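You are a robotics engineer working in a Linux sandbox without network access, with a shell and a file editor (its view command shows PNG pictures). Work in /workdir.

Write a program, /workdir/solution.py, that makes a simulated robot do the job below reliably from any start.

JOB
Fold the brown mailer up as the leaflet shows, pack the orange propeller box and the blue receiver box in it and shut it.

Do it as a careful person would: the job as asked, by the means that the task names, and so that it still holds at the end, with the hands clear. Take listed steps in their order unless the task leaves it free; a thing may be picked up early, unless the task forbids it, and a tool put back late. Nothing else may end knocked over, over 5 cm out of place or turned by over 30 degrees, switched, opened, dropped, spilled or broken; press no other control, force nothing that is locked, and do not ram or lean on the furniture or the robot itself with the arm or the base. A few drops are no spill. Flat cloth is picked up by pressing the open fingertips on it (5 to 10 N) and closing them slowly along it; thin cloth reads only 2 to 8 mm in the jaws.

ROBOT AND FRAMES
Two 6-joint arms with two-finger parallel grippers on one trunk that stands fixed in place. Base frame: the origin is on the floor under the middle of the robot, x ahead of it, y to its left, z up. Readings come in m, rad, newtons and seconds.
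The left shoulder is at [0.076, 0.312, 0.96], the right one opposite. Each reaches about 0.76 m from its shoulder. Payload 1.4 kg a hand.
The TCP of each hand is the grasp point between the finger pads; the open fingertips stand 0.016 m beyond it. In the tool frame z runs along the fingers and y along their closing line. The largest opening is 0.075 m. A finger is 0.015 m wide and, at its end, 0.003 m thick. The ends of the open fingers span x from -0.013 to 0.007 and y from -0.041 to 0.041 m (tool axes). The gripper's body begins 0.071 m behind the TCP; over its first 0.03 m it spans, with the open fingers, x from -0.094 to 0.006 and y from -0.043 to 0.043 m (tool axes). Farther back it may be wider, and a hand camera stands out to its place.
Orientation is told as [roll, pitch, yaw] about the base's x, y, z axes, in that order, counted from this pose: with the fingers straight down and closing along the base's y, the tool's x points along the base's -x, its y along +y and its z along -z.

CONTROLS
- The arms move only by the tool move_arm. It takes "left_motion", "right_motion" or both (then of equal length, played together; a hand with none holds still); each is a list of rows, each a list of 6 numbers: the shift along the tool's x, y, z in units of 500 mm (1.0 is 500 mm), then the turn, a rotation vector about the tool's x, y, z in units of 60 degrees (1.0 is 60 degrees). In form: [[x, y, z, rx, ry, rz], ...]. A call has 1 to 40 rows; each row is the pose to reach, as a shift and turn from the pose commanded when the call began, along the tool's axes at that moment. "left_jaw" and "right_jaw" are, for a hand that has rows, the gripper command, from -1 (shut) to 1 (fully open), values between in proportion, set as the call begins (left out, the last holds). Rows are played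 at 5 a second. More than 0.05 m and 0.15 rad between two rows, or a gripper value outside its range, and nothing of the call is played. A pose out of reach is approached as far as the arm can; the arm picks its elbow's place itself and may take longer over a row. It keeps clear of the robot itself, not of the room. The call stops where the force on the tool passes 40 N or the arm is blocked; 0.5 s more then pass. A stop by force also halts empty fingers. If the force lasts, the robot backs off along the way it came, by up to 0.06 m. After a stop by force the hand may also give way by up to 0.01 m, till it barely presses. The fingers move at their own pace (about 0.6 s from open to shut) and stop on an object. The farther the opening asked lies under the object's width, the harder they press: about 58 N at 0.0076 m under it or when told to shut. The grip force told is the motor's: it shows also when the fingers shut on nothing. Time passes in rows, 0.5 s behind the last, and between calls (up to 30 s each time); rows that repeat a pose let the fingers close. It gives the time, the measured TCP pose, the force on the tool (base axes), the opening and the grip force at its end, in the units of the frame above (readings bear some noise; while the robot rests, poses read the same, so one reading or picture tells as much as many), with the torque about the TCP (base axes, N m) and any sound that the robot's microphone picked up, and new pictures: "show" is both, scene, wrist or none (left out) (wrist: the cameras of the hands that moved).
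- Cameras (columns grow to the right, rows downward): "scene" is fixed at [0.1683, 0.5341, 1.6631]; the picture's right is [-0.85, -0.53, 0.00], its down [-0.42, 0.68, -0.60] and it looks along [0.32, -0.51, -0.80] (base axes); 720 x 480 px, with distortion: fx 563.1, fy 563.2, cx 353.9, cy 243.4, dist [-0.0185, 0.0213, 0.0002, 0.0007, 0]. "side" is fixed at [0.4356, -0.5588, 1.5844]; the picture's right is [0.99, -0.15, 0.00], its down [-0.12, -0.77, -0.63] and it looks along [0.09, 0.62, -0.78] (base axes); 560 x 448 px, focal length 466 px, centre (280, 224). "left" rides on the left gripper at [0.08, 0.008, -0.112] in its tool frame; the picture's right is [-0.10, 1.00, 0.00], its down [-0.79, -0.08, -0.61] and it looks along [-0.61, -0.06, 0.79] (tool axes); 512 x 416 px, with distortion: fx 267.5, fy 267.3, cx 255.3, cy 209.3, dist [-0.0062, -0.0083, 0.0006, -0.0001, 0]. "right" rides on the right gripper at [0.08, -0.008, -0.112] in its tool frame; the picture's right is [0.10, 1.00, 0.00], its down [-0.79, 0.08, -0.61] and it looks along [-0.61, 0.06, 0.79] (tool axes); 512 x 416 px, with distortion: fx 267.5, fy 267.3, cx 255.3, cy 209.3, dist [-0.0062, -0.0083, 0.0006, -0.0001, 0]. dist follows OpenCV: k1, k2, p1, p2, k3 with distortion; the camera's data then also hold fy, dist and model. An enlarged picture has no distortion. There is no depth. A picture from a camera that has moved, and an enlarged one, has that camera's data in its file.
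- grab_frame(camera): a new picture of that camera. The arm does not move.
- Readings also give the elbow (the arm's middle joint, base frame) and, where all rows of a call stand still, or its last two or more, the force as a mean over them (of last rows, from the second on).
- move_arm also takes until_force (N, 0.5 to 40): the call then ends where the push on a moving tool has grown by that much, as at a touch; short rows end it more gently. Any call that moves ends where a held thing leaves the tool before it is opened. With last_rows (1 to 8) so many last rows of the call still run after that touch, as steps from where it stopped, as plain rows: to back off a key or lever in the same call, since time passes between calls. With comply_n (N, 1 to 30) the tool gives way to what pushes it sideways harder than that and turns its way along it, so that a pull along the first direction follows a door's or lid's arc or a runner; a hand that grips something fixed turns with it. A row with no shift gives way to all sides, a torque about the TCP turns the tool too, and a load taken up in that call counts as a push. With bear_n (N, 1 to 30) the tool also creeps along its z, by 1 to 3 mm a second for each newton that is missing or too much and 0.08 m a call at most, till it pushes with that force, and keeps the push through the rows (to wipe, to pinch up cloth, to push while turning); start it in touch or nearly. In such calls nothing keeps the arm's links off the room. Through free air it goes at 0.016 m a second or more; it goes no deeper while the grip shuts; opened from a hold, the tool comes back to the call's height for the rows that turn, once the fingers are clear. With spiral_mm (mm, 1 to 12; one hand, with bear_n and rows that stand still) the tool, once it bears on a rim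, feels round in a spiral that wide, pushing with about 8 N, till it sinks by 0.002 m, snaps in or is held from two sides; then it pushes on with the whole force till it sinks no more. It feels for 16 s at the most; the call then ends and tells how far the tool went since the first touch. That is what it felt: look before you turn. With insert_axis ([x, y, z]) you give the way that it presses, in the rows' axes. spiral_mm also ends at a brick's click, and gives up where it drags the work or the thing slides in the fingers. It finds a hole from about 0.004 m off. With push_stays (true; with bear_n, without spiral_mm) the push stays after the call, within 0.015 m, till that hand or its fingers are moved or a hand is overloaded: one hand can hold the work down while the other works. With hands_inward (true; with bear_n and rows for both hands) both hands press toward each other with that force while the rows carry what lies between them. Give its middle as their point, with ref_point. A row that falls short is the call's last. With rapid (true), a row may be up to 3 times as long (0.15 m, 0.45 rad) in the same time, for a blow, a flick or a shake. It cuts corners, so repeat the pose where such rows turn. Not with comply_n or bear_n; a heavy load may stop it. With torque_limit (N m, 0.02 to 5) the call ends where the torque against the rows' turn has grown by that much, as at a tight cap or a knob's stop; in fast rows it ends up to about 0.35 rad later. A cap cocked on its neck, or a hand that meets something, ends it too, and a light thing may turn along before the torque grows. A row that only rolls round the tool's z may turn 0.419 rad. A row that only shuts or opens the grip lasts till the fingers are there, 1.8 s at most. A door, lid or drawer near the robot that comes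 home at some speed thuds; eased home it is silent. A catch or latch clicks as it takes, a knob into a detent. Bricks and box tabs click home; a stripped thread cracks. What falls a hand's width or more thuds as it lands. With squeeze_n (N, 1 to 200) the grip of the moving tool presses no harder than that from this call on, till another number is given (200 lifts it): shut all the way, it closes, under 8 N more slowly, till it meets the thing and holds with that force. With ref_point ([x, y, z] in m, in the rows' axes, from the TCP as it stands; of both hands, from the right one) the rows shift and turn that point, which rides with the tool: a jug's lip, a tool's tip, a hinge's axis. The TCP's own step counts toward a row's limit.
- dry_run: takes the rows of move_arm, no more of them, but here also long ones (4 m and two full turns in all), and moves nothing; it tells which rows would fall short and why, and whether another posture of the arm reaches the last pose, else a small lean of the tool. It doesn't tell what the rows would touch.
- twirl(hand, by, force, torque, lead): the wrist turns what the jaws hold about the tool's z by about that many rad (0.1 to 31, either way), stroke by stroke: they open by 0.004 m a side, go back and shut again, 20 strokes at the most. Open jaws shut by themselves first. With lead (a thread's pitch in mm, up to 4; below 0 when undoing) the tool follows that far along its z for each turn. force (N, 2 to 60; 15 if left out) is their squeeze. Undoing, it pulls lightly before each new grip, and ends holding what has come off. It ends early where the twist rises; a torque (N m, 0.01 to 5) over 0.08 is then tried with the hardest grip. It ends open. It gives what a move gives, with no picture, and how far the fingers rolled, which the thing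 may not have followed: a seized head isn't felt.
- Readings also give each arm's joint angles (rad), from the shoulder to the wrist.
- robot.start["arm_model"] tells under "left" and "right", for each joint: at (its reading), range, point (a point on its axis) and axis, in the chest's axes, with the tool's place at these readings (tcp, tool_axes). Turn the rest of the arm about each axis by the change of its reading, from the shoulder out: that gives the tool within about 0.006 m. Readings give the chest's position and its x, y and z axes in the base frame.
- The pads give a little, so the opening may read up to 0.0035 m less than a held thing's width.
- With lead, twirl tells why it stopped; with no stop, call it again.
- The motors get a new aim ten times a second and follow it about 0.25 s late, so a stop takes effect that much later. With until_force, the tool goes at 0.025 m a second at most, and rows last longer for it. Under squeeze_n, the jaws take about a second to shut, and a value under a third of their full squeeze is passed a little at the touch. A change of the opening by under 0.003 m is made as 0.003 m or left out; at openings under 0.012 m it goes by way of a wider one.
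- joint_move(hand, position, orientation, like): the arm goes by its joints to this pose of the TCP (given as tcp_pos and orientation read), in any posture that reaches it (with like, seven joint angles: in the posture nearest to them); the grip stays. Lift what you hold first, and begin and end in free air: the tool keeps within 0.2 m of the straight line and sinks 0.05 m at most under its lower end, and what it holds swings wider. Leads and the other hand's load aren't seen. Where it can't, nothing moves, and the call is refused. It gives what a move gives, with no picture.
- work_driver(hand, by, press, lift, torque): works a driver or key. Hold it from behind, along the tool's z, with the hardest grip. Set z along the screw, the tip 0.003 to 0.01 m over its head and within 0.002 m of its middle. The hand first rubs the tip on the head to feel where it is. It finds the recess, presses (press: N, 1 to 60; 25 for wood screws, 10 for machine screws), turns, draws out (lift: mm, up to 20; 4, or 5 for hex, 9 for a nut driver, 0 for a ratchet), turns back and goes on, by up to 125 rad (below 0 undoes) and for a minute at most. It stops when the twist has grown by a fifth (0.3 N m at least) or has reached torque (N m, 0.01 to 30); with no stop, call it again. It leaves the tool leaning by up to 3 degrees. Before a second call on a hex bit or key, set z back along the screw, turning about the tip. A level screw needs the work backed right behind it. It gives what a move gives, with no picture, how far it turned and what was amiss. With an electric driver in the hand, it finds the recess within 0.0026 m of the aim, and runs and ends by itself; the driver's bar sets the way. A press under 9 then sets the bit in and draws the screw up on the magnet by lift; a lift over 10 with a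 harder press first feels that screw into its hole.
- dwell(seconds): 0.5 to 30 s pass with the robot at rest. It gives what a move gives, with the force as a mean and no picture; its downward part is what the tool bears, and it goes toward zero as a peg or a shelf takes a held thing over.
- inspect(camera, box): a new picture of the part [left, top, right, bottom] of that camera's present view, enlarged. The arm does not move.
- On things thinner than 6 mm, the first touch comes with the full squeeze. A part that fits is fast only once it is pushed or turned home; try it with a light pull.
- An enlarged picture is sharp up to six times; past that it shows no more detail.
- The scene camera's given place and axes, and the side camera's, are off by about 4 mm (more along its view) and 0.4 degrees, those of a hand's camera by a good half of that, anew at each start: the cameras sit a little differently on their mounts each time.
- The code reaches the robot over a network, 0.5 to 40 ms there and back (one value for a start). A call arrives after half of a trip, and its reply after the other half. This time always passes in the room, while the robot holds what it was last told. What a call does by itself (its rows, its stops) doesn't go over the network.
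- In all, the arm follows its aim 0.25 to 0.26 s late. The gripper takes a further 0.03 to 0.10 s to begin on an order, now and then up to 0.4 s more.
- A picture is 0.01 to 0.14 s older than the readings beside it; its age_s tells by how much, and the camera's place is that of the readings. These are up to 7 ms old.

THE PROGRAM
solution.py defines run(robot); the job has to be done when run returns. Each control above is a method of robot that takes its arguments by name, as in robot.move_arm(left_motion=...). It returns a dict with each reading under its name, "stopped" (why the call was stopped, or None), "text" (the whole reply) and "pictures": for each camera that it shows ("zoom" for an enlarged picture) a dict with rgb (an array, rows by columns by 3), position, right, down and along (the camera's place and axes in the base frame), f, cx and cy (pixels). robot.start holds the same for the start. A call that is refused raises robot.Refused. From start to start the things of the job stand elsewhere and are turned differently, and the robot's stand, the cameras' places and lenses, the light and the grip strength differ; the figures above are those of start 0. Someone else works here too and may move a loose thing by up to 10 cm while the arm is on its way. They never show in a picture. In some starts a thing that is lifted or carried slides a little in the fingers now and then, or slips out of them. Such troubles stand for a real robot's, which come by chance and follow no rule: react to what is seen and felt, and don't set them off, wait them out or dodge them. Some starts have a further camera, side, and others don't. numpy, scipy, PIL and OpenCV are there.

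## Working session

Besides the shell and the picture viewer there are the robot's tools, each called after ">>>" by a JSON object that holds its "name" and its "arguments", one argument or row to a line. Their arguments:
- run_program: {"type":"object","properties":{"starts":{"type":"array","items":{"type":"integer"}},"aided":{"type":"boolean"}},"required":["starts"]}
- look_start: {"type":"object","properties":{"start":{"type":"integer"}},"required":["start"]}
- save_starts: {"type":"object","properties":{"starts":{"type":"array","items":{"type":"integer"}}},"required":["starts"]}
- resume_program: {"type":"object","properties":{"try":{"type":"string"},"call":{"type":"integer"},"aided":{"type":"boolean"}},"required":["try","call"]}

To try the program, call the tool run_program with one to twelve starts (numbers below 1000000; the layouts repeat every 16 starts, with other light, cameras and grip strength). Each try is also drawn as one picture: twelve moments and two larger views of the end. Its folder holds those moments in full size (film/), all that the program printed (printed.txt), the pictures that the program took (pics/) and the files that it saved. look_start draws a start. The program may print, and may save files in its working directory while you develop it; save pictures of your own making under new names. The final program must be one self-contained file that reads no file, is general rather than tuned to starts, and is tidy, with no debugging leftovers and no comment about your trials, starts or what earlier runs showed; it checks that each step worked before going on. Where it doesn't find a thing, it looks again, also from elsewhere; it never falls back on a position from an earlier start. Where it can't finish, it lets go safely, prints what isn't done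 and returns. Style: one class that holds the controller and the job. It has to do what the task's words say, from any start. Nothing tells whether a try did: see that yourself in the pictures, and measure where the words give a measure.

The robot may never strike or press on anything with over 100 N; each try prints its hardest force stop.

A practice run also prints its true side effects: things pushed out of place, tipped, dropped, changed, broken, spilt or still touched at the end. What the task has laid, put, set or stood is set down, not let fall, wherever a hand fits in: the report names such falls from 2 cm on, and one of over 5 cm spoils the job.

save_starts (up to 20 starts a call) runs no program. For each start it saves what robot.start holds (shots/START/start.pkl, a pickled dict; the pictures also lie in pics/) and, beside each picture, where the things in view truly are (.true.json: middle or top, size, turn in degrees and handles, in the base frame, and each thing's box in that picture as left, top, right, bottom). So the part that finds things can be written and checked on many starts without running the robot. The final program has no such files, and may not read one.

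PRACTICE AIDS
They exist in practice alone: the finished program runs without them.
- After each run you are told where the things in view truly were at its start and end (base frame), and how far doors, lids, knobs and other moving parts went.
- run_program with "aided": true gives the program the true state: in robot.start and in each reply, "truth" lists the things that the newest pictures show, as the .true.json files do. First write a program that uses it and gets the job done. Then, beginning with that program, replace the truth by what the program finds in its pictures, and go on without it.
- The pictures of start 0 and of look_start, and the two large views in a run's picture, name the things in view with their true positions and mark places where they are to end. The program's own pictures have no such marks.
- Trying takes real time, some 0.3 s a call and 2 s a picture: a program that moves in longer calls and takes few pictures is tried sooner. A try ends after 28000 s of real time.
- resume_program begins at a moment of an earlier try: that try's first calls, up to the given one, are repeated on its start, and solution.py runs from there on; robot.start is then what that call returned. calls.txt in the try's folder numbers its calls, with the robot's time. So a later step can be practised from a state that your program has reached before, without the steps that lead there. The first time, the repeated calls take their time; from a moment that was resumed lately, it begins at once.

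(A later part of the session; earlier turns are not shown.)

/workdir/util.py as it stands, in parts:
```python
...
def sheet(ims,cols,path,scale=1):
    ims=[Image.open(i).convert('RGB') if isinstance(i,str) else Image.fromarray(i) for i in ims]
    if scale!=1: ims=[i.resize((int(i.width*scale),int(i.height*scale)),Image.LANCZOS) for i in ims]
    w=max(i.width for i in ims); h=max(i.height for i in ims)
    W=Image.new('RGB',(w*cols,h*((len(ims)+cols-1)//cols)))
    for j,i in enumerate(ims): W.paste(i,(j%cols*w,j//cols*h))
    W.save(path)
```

View /workdir/start0/pics/000_scene.png

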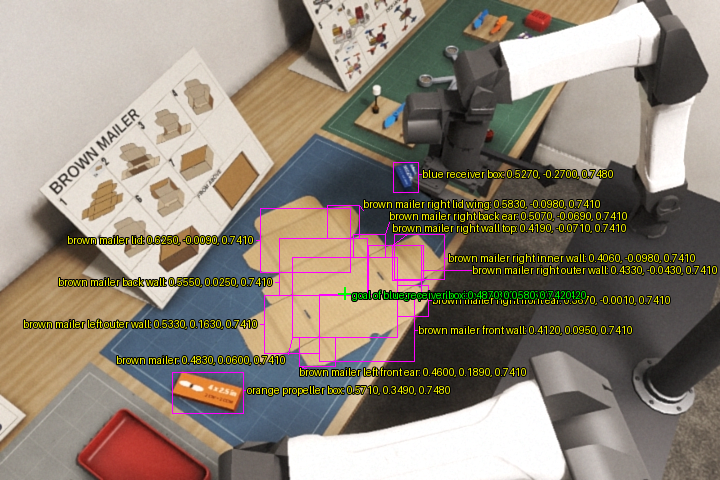

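```bash
cd /workdir; cat e8.py; echo ------; cat e9.py; echo -----; cat e10.py; echo ----; cat cal2.py; cat cal3.py; ls runs | tail -30
```

```text
def run(robot):
    b=C(robot,2); h='right'; P=('front wall',); X=25; lean=np.radians(15)
    def pose(Yi,z,rho,w):
        t=np.radians(rho); R=frame([0,-np.sin(t),-np.cos(t)],x=[1,0,0])@Rot.from_rotvec([0,-lean,0]).as_matrix()
        return np.array([X,Yi,z])+R[:,1]*w/2,R
    print(pose(0,0,0,0)[1])
    for sq,top in ((10,25),(10,35),(10,45)):
        w=72
        b.zoom([20,-70,20]); b.setframe(); b.tgt[h]=b.tip(h)
        p,R=pose(-41,3,-1.2,w)
        b.mv(right=[(p+[0,0,30],R),(p+[0,0,8],R)],jaws={h:w/37.5-1},step=25,kw=dict(squeeze_n=200))
        p=b.touch(h,p,R,f=22); b.say('down',h,*P); z=p[2]+0.8
        b.mv(right=(p,R),jaws={h:-1},hold=8,kw=dict(squeeze_n=sq)); b.zoom([20,-70,20]); b.say('shut',h,*P); print(b.last[h+'_finger_force'])
        w=b.last[h+'_grip_width']*1000; Yi=b.tip(h)[0][1]+w/2
        for a in np.arange(2.5,top+1,2.5):
            b.mv(right=pose(Yi,z,a,w),step=1,hold=1)
            z-=np.clip((24-b.last[h+'_force'][2])/6,-1,1.5)
            if a%5==0: b.zoom([25,-90,15],50); b.say(f'{a} on',h,*P)
            if b.last[h+'_grip_width']*1000<w-15: break
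        p,R=b.tip(h)
        b.mv(right=(p+[0,0,2],R),jaws={h:1},hold=4,step=2); b.mv(right=(p+[0,0,40],R)); b.zoom([20,-70,20]); b.say(f'off',h,*P)
        robot.dwell(seconds=10); b.zoom([20,-70,20]); b.say(f'10s',h,*P)
------
def plan():
    Rr=lean(frame([0,0,-1],x=[1,0,0]),38); w=30
    def pose(th,r):
        t=np.radians(np.interp(th,[16,50,90,150],[24,28,20,10])); R=lean(frame([0,np.sin(t),-np.cos(t)],x=[-1,0,0]),33); a=np.radians(th)
        return np.array([-50,-51-r*np.cos(a),1.5+r*np.sin(a)])+R[:,1]*w/2+R[:,2]*np.interp(th,[16,50,90],[7,10,10]),R
    return Rr,pose,w
def run(robot):
    b=C(robot,2); b.sync(); b.zoom([0,-50,10]); b.setframe(); b.tgt={h:b.tip(h) for h in b.cmd}
    Rr,pose,w=plan(); P=('front wall','left front ear')
    b.mv(right=[([55,33,90],Rr),([55,33,14],Rr)],jaws={'right':28/37.5-1},step=35,kw=dict(squeeze_n=200))
    b.touch('right',[55,33,8],Rr,f=14); b.say('hold','right')
    p,R=pose(16,57)
    b.mv(left=[(p+[0,-7,60],R),(p+[0,-7,0],R),(p,R)],jaws={'left':w/37.5-1},step=25); b.say('at','left'); b.dry=0
    cur=16
    for top,T in ((120,0),(120,0),(120,60),(120,0),(152,0),(165,0)):
        if top==152:
            b.mv(right=[([55,33,20],Rr),([50,46,20],Rr),([50,46,8],Rr)],jaws={'right':-1},step=10); b.touch('right',[50,46,2],Rr,f=14)
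        b.mv(left=[pose(a,53) for a in np.arange(cur+2,top+1,2)],step=8,hold=1)
        for k in range(T//30): robot.dwell(seconds=30)
        b.zoom([-20,-50,20]); b.say(f'{top} on {T}','left',*P)
        b.mv(left=[pose(a,55) for a in np.arange(top-4,top-49,-4)],step=8)
        p,R=pose(top-48,55); b.mv(left=(p+[0,-5,35],R),step=5); b.zoom([-20,-50,20]); b.say(f'{top} off','left',*P)
        cur=b.seen['front wall']['now']-9; b.mv(left=[pose(cur,85),pose(cur,55)],step=8)
-----
def run(robot):
    b=B(robot); A={h:Arm(robot.start['arm_model'][h]) for h in b.cmd}; rng=np.random.default_rng(0); log=[]
    def ori(h,tmax):
        sg=1 if h=='left' else -1
        az=rng.uniform(-np.pi,np.pi); t=np.radians(rng.uniform(0,tmax))
        return Rot.from_rotvec([np.cos(az)*t,np.sin(az)*t,0]).as_matrix()@Rz(rng.uniform(-np.pi,np.pi))@R0
    ok=lambda h,P:all(A[h].ik(*x)[1]==0 and A[h].margin(A[h].ik(*x)[0])>.05 for x in P)
    def path(h,P): return b.interp(b.cmd[h],(P[0][0]+[0,0,.08],P[0][1]),5)+P
    n=0
    while n<120:
        h='left'; R=ori(h,65); y=rng.uniform(-.15,.4); z=rng.uniform(.76,.95)
        P=[(np.array([.40-.008*k,y,z]),R) for k in range(33)]
        if not ok(h,P[:22]): continue
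        P=path(h,P)
        if not ok(h,P[:5]): continue
        try: t=robot.dry_run(left_motion=b.rows(h,P))['text']
        except robot.Refused as e: t=str(e)
        log.append(({h:P},t)); n+=1
        if n<6: print(t)
    n=0
    while n<150:
        c=np.array([rng.uniform(.33,.42),rng.uniform(-.05,.05),.8]); P={}
        for h,sg in(('left',1),('right',-1)):
            R=ori(h,45); d=rng.uniform(-.04,.04,3)
            P[h]=[(c+d+[0,sg*(.19-.005*k),0],R) for k in range(35)]
        if not all(ok(h,P[h]) for h in P): continue
        P={h:path(h,P[h]) for h in P}
        if not all(ok(h,P[h][:5]) for h in P): continue
        try: t=robot.dry_run(**{h+'_motion':b.rows(h,P[h]) for h in P})['text']
        except robot.Refused as e: t=str(e)
        log.append((P,t)); n+=1
        if n<6: print(t)
    pickle.dump(log,open('log.pkl','wb'))
----
from fit import *
from lib0 import *
np.set_printoptions(precision=1,suppress=True,linewidth=200)
D=pickle.load(open('cal.pkl','rb'))
def grav(A,q):
    a,R,pts,axs=A.fk(q,True)
    coms=[(pts[1]+pts[2])/2,(pts[2]+pts[3])/2,pts[4],pts[5],a+R@[-0.04,0,-0.08]]; ms=[1.5,1.0,.45,.4,.6]; first=[1,2,3,4,5]
    return np.array([sum(np.cross(c-pts[i],[0,0,-9.8*m])@axs[i] for c,m,f in zip(coms,ms,first) if f>=i) for i in range(6)])
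def model(A,l,x,use):
    q=joints(l,l['h']); a0,R0_=A.fk(q); tcp,Rr=read_pose(l,l['h'])
    dq=x['off']+x['sag']*l['g']+x['gain']*(q-l['qm'])+x['back']*l['dir']
    a,R,pts,axs=A.fk(q+dq,True)
    for i in range(5): a=a+x['len'][i]*(pts[i+1]-pts[i])/np.linalg.norm(pts[i+1]-pts[i])
    a=a+(tcp-a0); R=R@R0_.T@Rr
    a=a+R@x['tp']; R=R@Rot.from_rotvec(x['tr']).as_matrix()
    B=Rot.from_rotvec(x['br']).as_matrix(); a=A.pt[0]+B@(a-A.pt[0])+x['bp']; R=B@R
    return a,R
SZ=dict(off=(6,.05),sag=(6,.01),gain=(6,.01),back=(6,.005),len=(5,.002),tp=(3,.01),tr=(3,.05),bp=(3,.01),br=(3,.03))
for use in (['off'],['off','tp','tr'],['off','bp','br'],['off','tp','tr','bp','br'],['off','tp','tr','bp','br','sag'],['off','tp','tr','bp','br','sag','back'],list(SZ)):
  print(use)
  for st,(am,m,log) in D.items():
    for h in('left','right'):
        A=Arm(am[h]); L=[l for l in log if l['h']==h]
        for i,l in enumerate(L): l['dir']=np.sign(joints(l,h)-joints(L[i-1],h))*(i>0)
        L=[l for l in L if l['ok']]
        for l in L: l['g']=grav(A,joints(l,h)); l['qm']=np.mean([joints(l,h) for l in L],0)
        def un(v):
            x={k:np.zeros(n) for k,(n,s) in SZ.items()}; i=0
            for k in use: x[k]=v[i:i+SZ[k][0]]*SZ[k][1]; i+=SZ[k][0]
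            return x
        def f(v):
            x=un(v); r=[]
            for l in L:
                a,R=model(A,l,x,use); r.append(np.r_[(a-l['true'][0])/0.001,Rot.from_matrix(R@l['true'][1].T).as_rotvec()/0.004])
            return np.r_[np.ravel(r),v]
        n=sum(SZ[k][0] for k in use); v=least_squares(f,np.zeros(n),loss='soft_l1').x; r=f(v)[:-n].reshape(-1,6)
        x=un(v)
        print('  ',st,h,len(L),'rms mm',np.sqrt((r[:,:3]**2).mean(0)),'deg',np.degrees(np.sqrt((r[:,3:]**2).mean(0))*.004), *([k+str(x[k]*(1000 if k in('len','tp','bp') else 57.3)) for k in use] if len(use)in(6,) else []))
exec(open('cal2.py').read().split('for use in')[0])
use=['off','tp','tr','bp','br','sag']; res={}
for st,(am,m,log) in D.items():
    for h in('left','right'):
        A=Arm(am[h]); L=[l for l in log if l['h']==h and l['ok']]
        for l in L: l['g']=grav(A,joints(l,h)); l['qm']=0; l['dir']=0
        def un(v):
            x={k:np.zeros(n) for k,(n,s) in SZ.items()}; i=0
            for k in use: x[k]=v[i:i+SZ[k][0]]*SZ[k][1]; i+=SZ[k][0]
            return x
        def f(v):
            x=un(v); r=[]
            for l in L:
                a,R=model(A,l,x,use); r.append(np.r_[(a-l['true'][0])/0.001,Rot.from_matrix(R@l['true'][1].T).as_rotvec()/0.004])
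            return np.r_[np.ravel(r),v]
        n=sum(SZ[k][0] for k in use); v=least_squares(f,np.zeros(n),loss='cauchy').x
        res[st,h]={k:un(v)[k].round(6).tolist() for k in use}
open('calc.py','w').write('CAL='+repr(res)+'\n')
002_start0
003_start2
004_start10
004_start15
004_start2
005_start15
006_start2
007_start2
008_start2
009_start2
010_start2
011_start2
012_start2
013_start2
014_start2
015_start2
016_start2
017_start2
018_start2
019_start2
020_start2
021_start2
022_start2
023_start2
024_start2
025_start2
026_start2
027_start2
```

```bash
cd /workdir; python -c "
from util import *
sheet([f'shots/{i}/pics/'+sorted(os.listdir(f'shots/{i}/pics'))[0].replace('left','scene').split('.')[0]+'.png' for i in range(16)],4,'v/a.png',0.6)
"; ls shots/0/pics; for i in $(seq 0 15); do ls shots/$i/pics | grep -c side.png; done | tr '\n' ' '
```

```text
000_left.json
000_left.png
000_left.true.json
000_right.json
000_right.png
000_right.true.json
000_scene.json
000_scene.png
000_scene.true.json
000_side.json
000_side.png
000_side.true.json
1 1 1 1 1 1 1 1 1 1 1 1 1 1 1 1 
```

```bash
cd /workdir; python -c "
from util import *
sheet([f'shots/{i}/pics/000_scene.png' for i in range(16)],4,'v/a.png',0.66)
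sheet([f'shots/{i}/pics/000_side.png' for i in range(16)],4,'v/b.png',0.8)
"; cat shots/0/pics/000_left.json; cat shots/0/pics/000_scene.json; head -c 1500 shots/0/pics/000_scene.true.json
```

```text
{"position": [0.1655, 0.4918, 1.0872], "right": [0.0939, 0.9955, 0.0094], "down": [0.7893, -0.0802, 0.6088], "along": [0.6068, -0.0497, -0.7933], "f": 267.5, "cx": 255.3, "cy": 209.3, "fy": 267.3, "dist": [-0.0062, -0.0083, 0.0006, -0.0001, 0], "model": "radial", "age_s": 0.047}{"position": [0.1683, 0.5341, 1.6631], "right": [-0.8479, -0.5301, 0.0], "down": [-0.4231, 0.6768, -0.6024], "along": [0.3193, -0.5108, -0.7982], "f": 563.1, "cx": 353.9, "cy": 243.4, "fy": 563.2, "dist": [-0.0185, 0.0213, 0.0002, 0.0007, 0], "model": "radial", "age_s": 0.078}{"time_s": 0.0, "things": [{"name": "brown mailer", "centre": [0.483, 0.06, 0.741], "size": [0.171, 0.102, 0.002], "yaw": -116.0, "tilt": 0, "foot_top_z": [0.74, 0.742], "box": [292, 257, 397, 337]}, {"name": "orange propeller box", "centre": [0.571, 0.349, 0.748], "size": [0.11, 0.038, 0.017], "yaw": -163.0, "tilt": 0, "foot_top_z": [0.74, 0.757], "box": [172, 372, 243, 413]}, {"name": "brown mailer inside", "top": [0.487, 0.058, 0.742], "size": [0.132, 0.076], "yaw": -116.0}, {"name": "blue receiver box", "centre": [0.527, -0.27, 0.748], "size": [0.066, 0.046, 0.017], "yaw": 140.0, "tilt": 0, "foot_top_z": [0.74, 0.757], "box": [393, 162, 418, 192]}, {"name": "brown mailer right inner wall", "centre": [0.406, -0.098, 0.741], "handles": [[0.397, -0.116, 0.741]], "moves": "turns", "axis": [-0.9, 0.44, 0.0], "pivot": [0.418, -0.073, 0.741], "now": -0.0, "shut_open": [90.0, 0.0], "box": [394, 234, 444, 279]}, {"name": "brown mailer right wall top", "centre": [0.419, -0.071, 0.741], "moves": "turns", "axis": [-0.9, 0.44, 0.0], "pivot":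 [0.42, -0.068, 0.741], "now": -0.0, "shut_open": [90.0, 0.0], "box": [392, 245, 423, 280]}, {"name": "brown mailer right front ear", "centre": [0.367, -0.001, 0.741], "handles": [[0.363, -0.017, 0.741]], "moves": "turns", "axis": [-0.9, 0.44, 0.0], "pivot": [0.375, 0.02, 0.741], "now": -0.0, "shut_open": [90.0, 0.0], "box": [397, 285, 428, 316]}, {"name": "brown mailer right outer wall", "centre": [0.433, -0.043, 0.741], "moves": "turns", "axis": 
```

View /workdir/v/a.png

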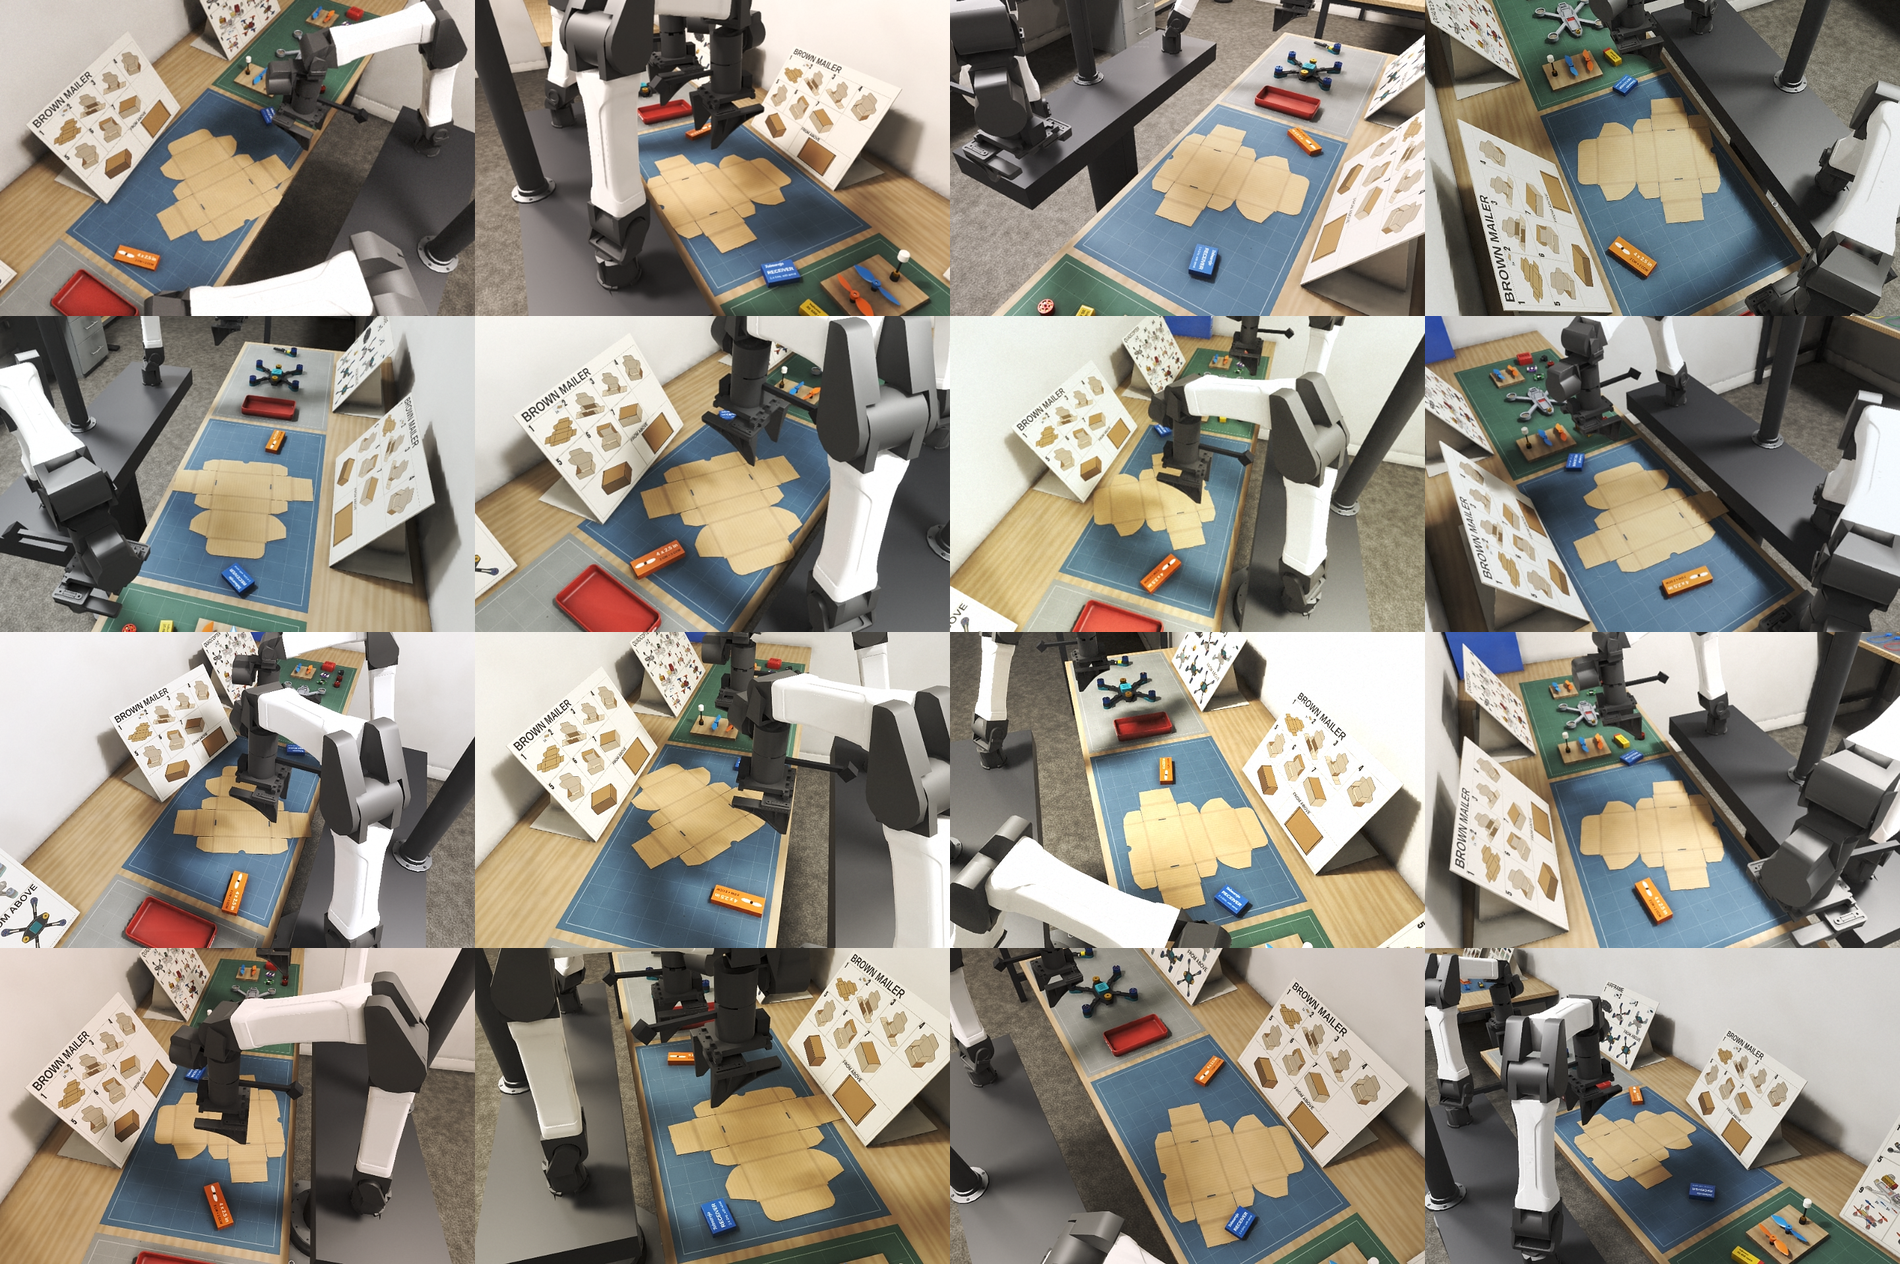

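View /workdir/v/b.png

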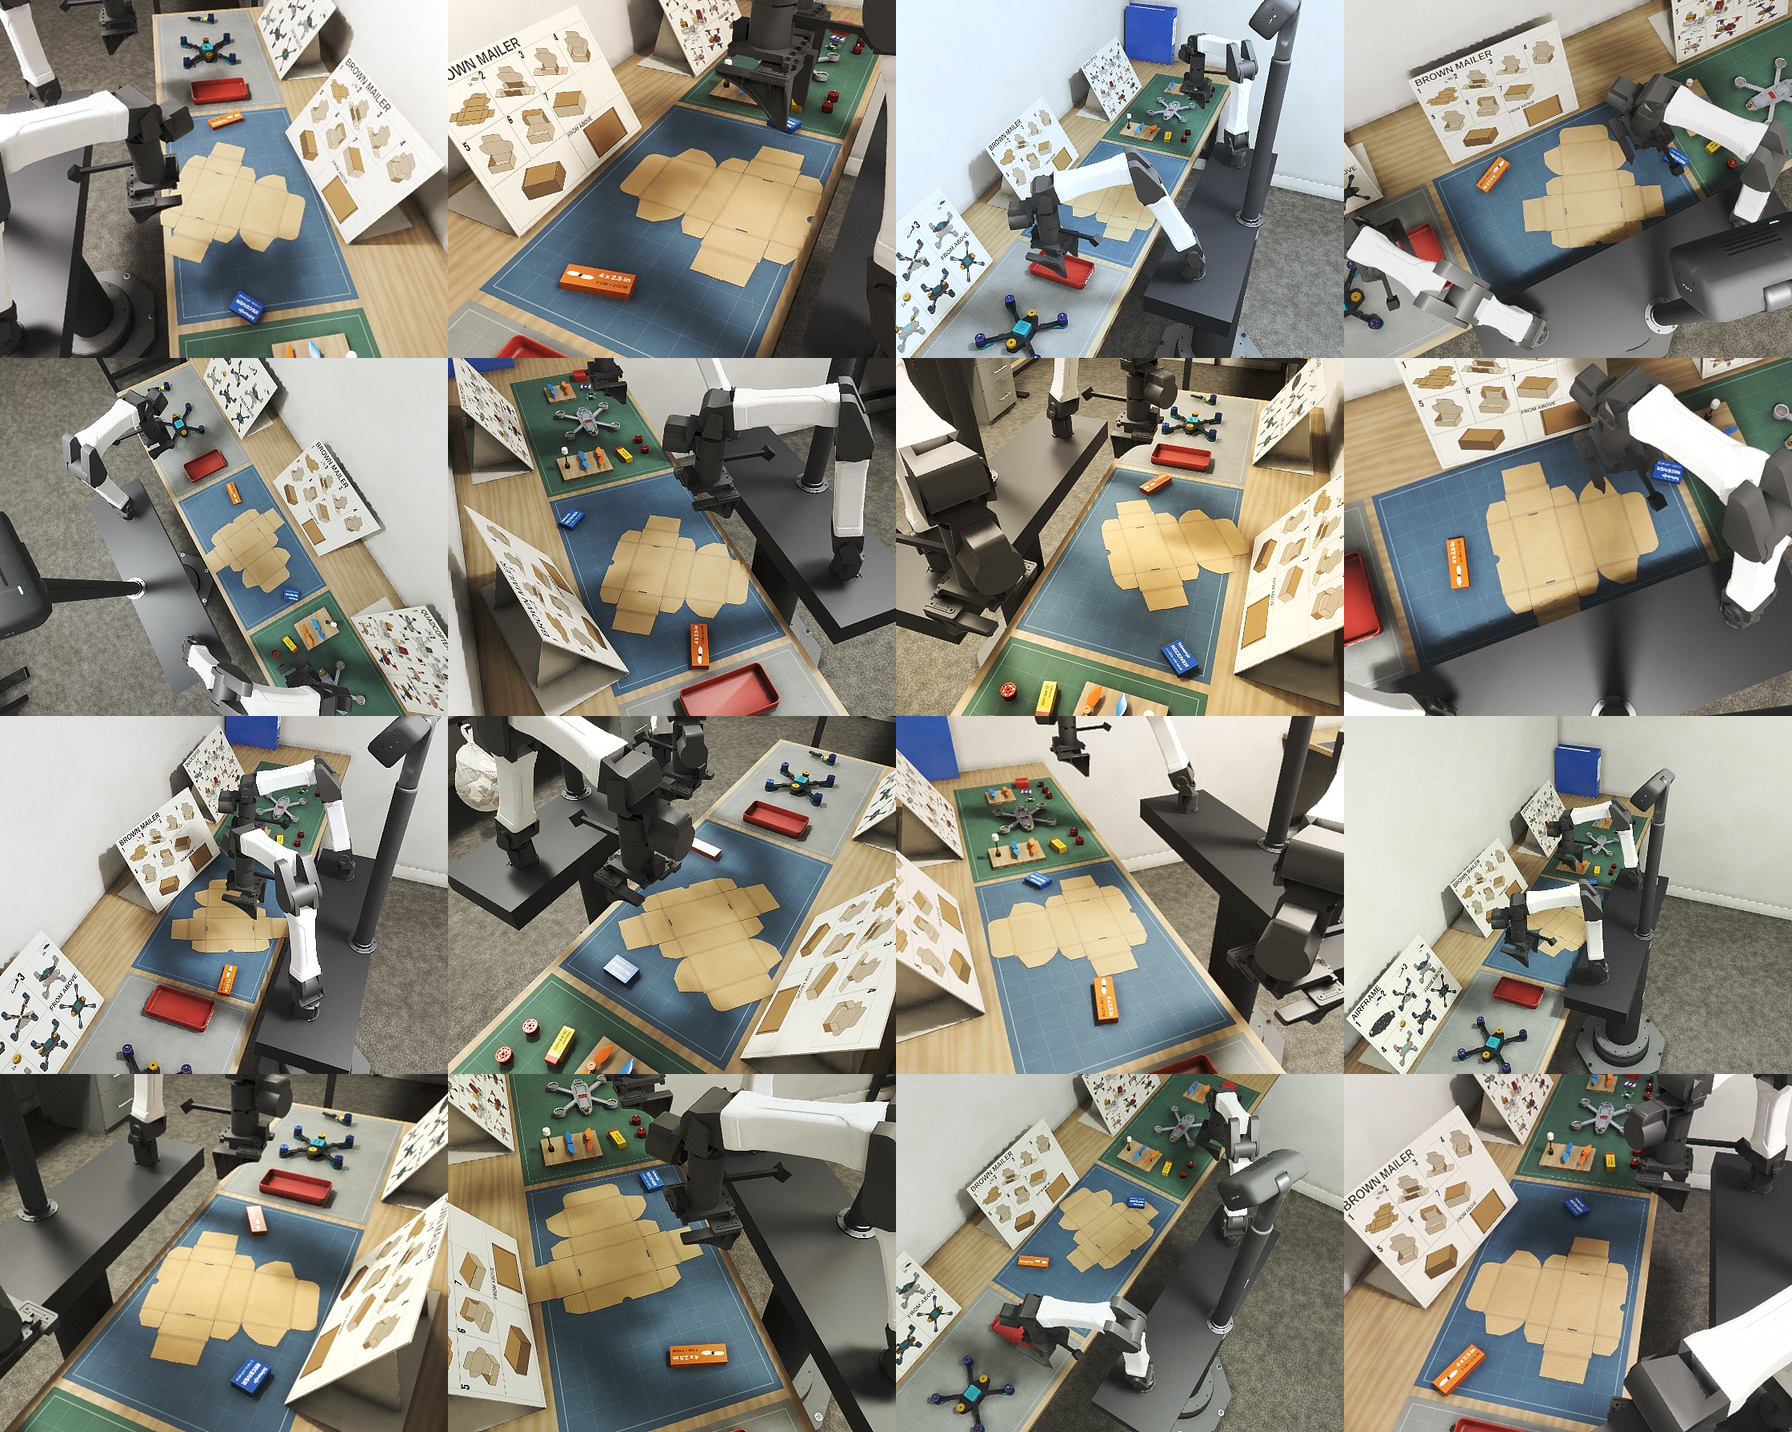

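```bash
cd /workdir; cut -c1-170 runs/026_start2/printed.txt | head -24; cut -c1-170 runs/025_start2/printed.txt | head -16; head -5 runs/026_start2/calls.txt | cut -c1-200; ls runs/026_start2; python - <<'E'
import pickle
d=pickle.load(open('shots/2/start.pkl','rb'))
print(d.keys()); print(d['arm_model']['left']); print({k:(v.shape if hasattr(v,'shape') else v) for k,v in d['pictures']['side'].items()})
E
```

```text
hold r tip [53.  32.1  5.3] err [-2.  -0.9  8.3] F [ 4.8 -3.6 14.6] w 28.5 [] [0 0 1] -84.0 0
at l tip [-46.1 -90.2  17.9] err [ 0.1 -0.5 -0. ] F [ 0.2 -0.7  1. ] w 30.0 [] [-1  0  1] -84.0 0
75 on l tip [-46.6 -55.8  46.4] err [-2.  -7.2 -4.2] F [-2.  -2.5  0.2] w 30.0 [56.8, 0.0] [-3  2  1] -86.0 0
75 -40 l tip [-45.5 -79.5  33.5] err [-0.2 -0.1  0.3] F [-0.7  0.1 -0.2] w 30.0 [29.5, 0.0] [-3  2  1] -86.0 0
75 off l tip [-46.1 -83.7  66.2] err [-0.8  0.6 -2. ] F [-0.1 -0.4 -0.8] w 30.0 [26.9, 0.0] [-3  2  1] -86.0 0
105 on l tip [-45.3 -27.5  46.8] err [-0.8 -7.9 -2.1] F [-0.  -2.1  2.4] w 30.0 [88.2, 0.0] [-5  5  1] -87.0 0
105 -40 l tip [-46.  -58.8  48.9] err [-1.5 -1.7 -1.2] F [-0.  -0.1 -0.7] w 30.0 [53.3, 0.0] [-5  7  1] -88.0 0
105 off l tip [-44.7 -62.   84.1] err [-0.1  0.1 -1. ] F [ 0.5  0.  -1. ] w 30.0 [44.3, 0.0] [-5  7  1] -88.0 0
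120 on l tip [-43.1 -13.1  43.7] err [ 1.5 -4.7  0.1] F [-1.5 -3.   1.7] w 30.0 [108.6, 0.0] [-5  7  1] -88.0 0
120 -40 l tip [-46.  -44.9  51.2] err [-1.4 -1.4 -2.3] F [0.9 0.2 0.1] w 30.0 [67.7, 0.0] [-5  7  1] -88.0 0
120 off l tip [-44.7 -48.5  87.8] err [-0.2 -0.  -0.7] F [-0.4  0.1 -1.2] w 30.0 [56.0, 0.0] [-5  7  1] -88.0 0
130 on l tip [-42.3  -4.3  38.7] err [ 2.2 -3.2  0.6] F [-0.2 -1.7  1.1] w 30.0 [123.9, 0.0] [-6  7  1] -88.0 0
130 -40 l tip [-45.6 -35.5  51.8] err [-1.  -1.4 -2. ] F [ 0.6  0.6 -1.1] w 30.0 [79.1, 0.0] [-6  7  1] -88.0 0
130 off l tip [-45.3 -39.5  88. ] err [-0.7 -0.5 -0.8] F [-1.5  0.1 -1.1] w 30.0 [66.6, 0.0] [-6  7  1] -88.0 0
140 on l tip [-42.9   3.3  32.5] err [ 1.7 -2.4  1.8] F [-0.5 -2.9  2.1] w 30.0 [137.8, -1.0] [-6  7  1] -88.0 0
140 -40 l tip [-45.7 -26.   51.1] err [-1.2 -1.4 -1.3] F [ 1.5  0.2 -1.2] w 30.0 [91.0, -1.1] [-6  7  1] -88.0 0
140 off l tip [-44.  -28.7  87. ] err [ 0.6  0.9 -0.4] F [ 0.1  0.5 -0.3] w 30.0 [76.0, -1.1] [-6  7  1] -88.0 0
140 30s l tip [-44.  -28.7  87. ] err [ 0.6  0.9 -0.4] F [ 0.1  0.5 -0.3] w 30.0 [76.0, -1.1] [-7  7  1] -88.0 0
hold r tip [52.6 33.   5.6] err [-2.4 -0.   7.6] F [ 4.3 -4.7 15.5] w 28.5 [] [0 0 1] -84.0 0
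at l tip [-47.4 -89.9  18.6] err [-1.2 -0.2  0.6] F [-0.7 -0.4  0.2] w 30.0 [] [-1  0  1] -84.0 0
30 on l tip [-46.7 -83.4  26.5] err [-1.2 -3.1 -1.8] F [ 0.8  0.  -1.5] w 30.0 [23.1, 0.0] [-1  0  1] -84.0 0
45 on l tip [-46.4 -78.5  33.4] err [-1.6 -6.3 -4.8] F [-1.1 -1.7 -0.7] w 30.0 [30.6, 0.0] [-1  0  1] -84.0 0
60 on l tip [-47.7 -68.   40.6] err [-3.1 -6.9 -5.4] F [-1.2 -2.3 -0.8] w 30.0 [42.8, 0.0] [-2  1  1] -85.0 0
60 off l tip [-46.4 -86.3  21. ] err [-0.4  0.2  0. ] F [-0.7  0.2  0.5] w 30.0 [22.0, 0.0] [-2  2  1] -85.0 0
75 on l tip [-46.8 -56.8  45.8] err [-2.3 -8.3 -4.9] F [-0.5 -2.1  1.5] w 30.0 [54.9, 0.0] [-4  3  1] -86.0 0
75 off l tip [-45.7 -85.   23.5] err [0.1 0.4 0. ] F [0.4 0.7 1.6] w 30.0 [26.5, 0.0] [-4  3  1] -86.0 0
90 on l tip [-44.7 -41.1  50.2] err [-0.2 -7.1 -1.5] F [-1.8 -1.8 -0.1] w 30.0 [72.1, 0.0] [-4  4  1] -86.0 0
90 off l tip [-46.  -85.4  22.9] err [-0.1  0.3  0.3] F [ 0.2 -0.  -0.1] w 30.0 [35.5, 0.0] [-4  4  1] -86.0 0
105 on l tip [-43.9 -28.1  48.9] err [ 0.7 -6.7 -0.6] F [-1.2 -2.5  1.3] w 30.0 [86.6, 0.0] [-4  5  1] -87.0 0
105 off l tip [-46.2 -85.6  23.4] err [-0.3  0.5  1.7] F [0.  0.2 0.6] w 30.0 [36.2, 0.0] [-5  7  1] -88.0 0
120 on l tip [-43.1 -13.7  43.1] err [ 1.5 -5.9 -0.1] F [-1.9 -2.3  2.8] w 30.0 [106.1, 0.0] [-6  7  1] -88.0 0
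120 off l tip [-45.7 -79.8  31.8] err [-0.3  1.3  1. ] F [-0.1  0.3  1.2] w 30.0 [48.6, 0.0] [-6  8  1] -88.0 0
135 on l tip [-42.8  -0.2  35.9] err [ 1.8 -2.5  1.2] F [ 0.3 -1.4  2.1] w 30.0 [129.4, 0.0] [-6  8  1] -88.0 0
135 off l tip [-45.3 -71.9  42.1] err [-0.6 -0.5  0.6] F [-0.1  0.3  0.5] w 30.0 [64.8, 0.0] [-6  8  1] -88.0 0
1 0.1 s inspect
2 5.0 s move_arm
3 6.0 s move_arm
4 6.9 s move_arm
5 7.9 s move_arm
calls.txt
film
film.png
pics
printed.txt
solution.py
dict_keys(['stopped', 'text', 'time_s', 'left_tcp_pos', 'left_orientation', 'left_force', 'left_moment', 'left_grip_width', 'left_finger_force', 'left_joint angles', 'left_elbow', 'right_tcp_pos', 'right_orientation', 'right_force', 'right_moment', 'right_grip_width', 'right_finger_force', 'right_joint angles', 'right_elbow', 'chest position', 'chest axes', 'pictures', 'arm_model'])
{'at': [-0.49428, 0.4475, 0.0, 1.38649, 1.29992, 1.5783, -0.49201], 'range': [[-2.58309, 3.01942], [-1.53589, 2.05949], [0.0, 0.0], [0.03491, 3.05433], [-1.53589, 1.53589], [0.03491, 3.10669], [-2.05949, 2.05949]], 'point': [[0.06, 0.3, -0.0409], [0.0776, 0.3095, 0.0], [0.0776, 0.3095, 0.0], [0.1782, 0.3637, 0.238], [0.4002, 0.4833, 0.2322], [0.4354, 0.5023, 0.1585], [0.4008, 0.484, 0.1229]], 'axis': [[0.0, 0.0, -1.0], [-0.4744, 0.8803, 0.0], [0.0, 0.0, 0.0], [-0.4744, 0.8803, 0.0], [-0.4744, 0.8803, 0.0], [0.8803, 0.4744, 0.0077], [-0.0032, -0.0103, 0.9999]], 'slides': [False, False, False, False, False, False, False], 'tcp': [0.3572, 0.4852, -0.0082], 'tool_axes': [[-1.0, -0.0023, -0.0032], [-0.0023, 0.9999, 0.0103], [0.0032, 0.0103, -0.9999]]}
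{'position': (3,), 'right': (3,), 'down': (3,), 'along': (3,), 'f': 615.4, 'cx': 280.0, 'cy': 224.0, 'age_s': 0.059, 'rgb': (448, 560, 3)}
```

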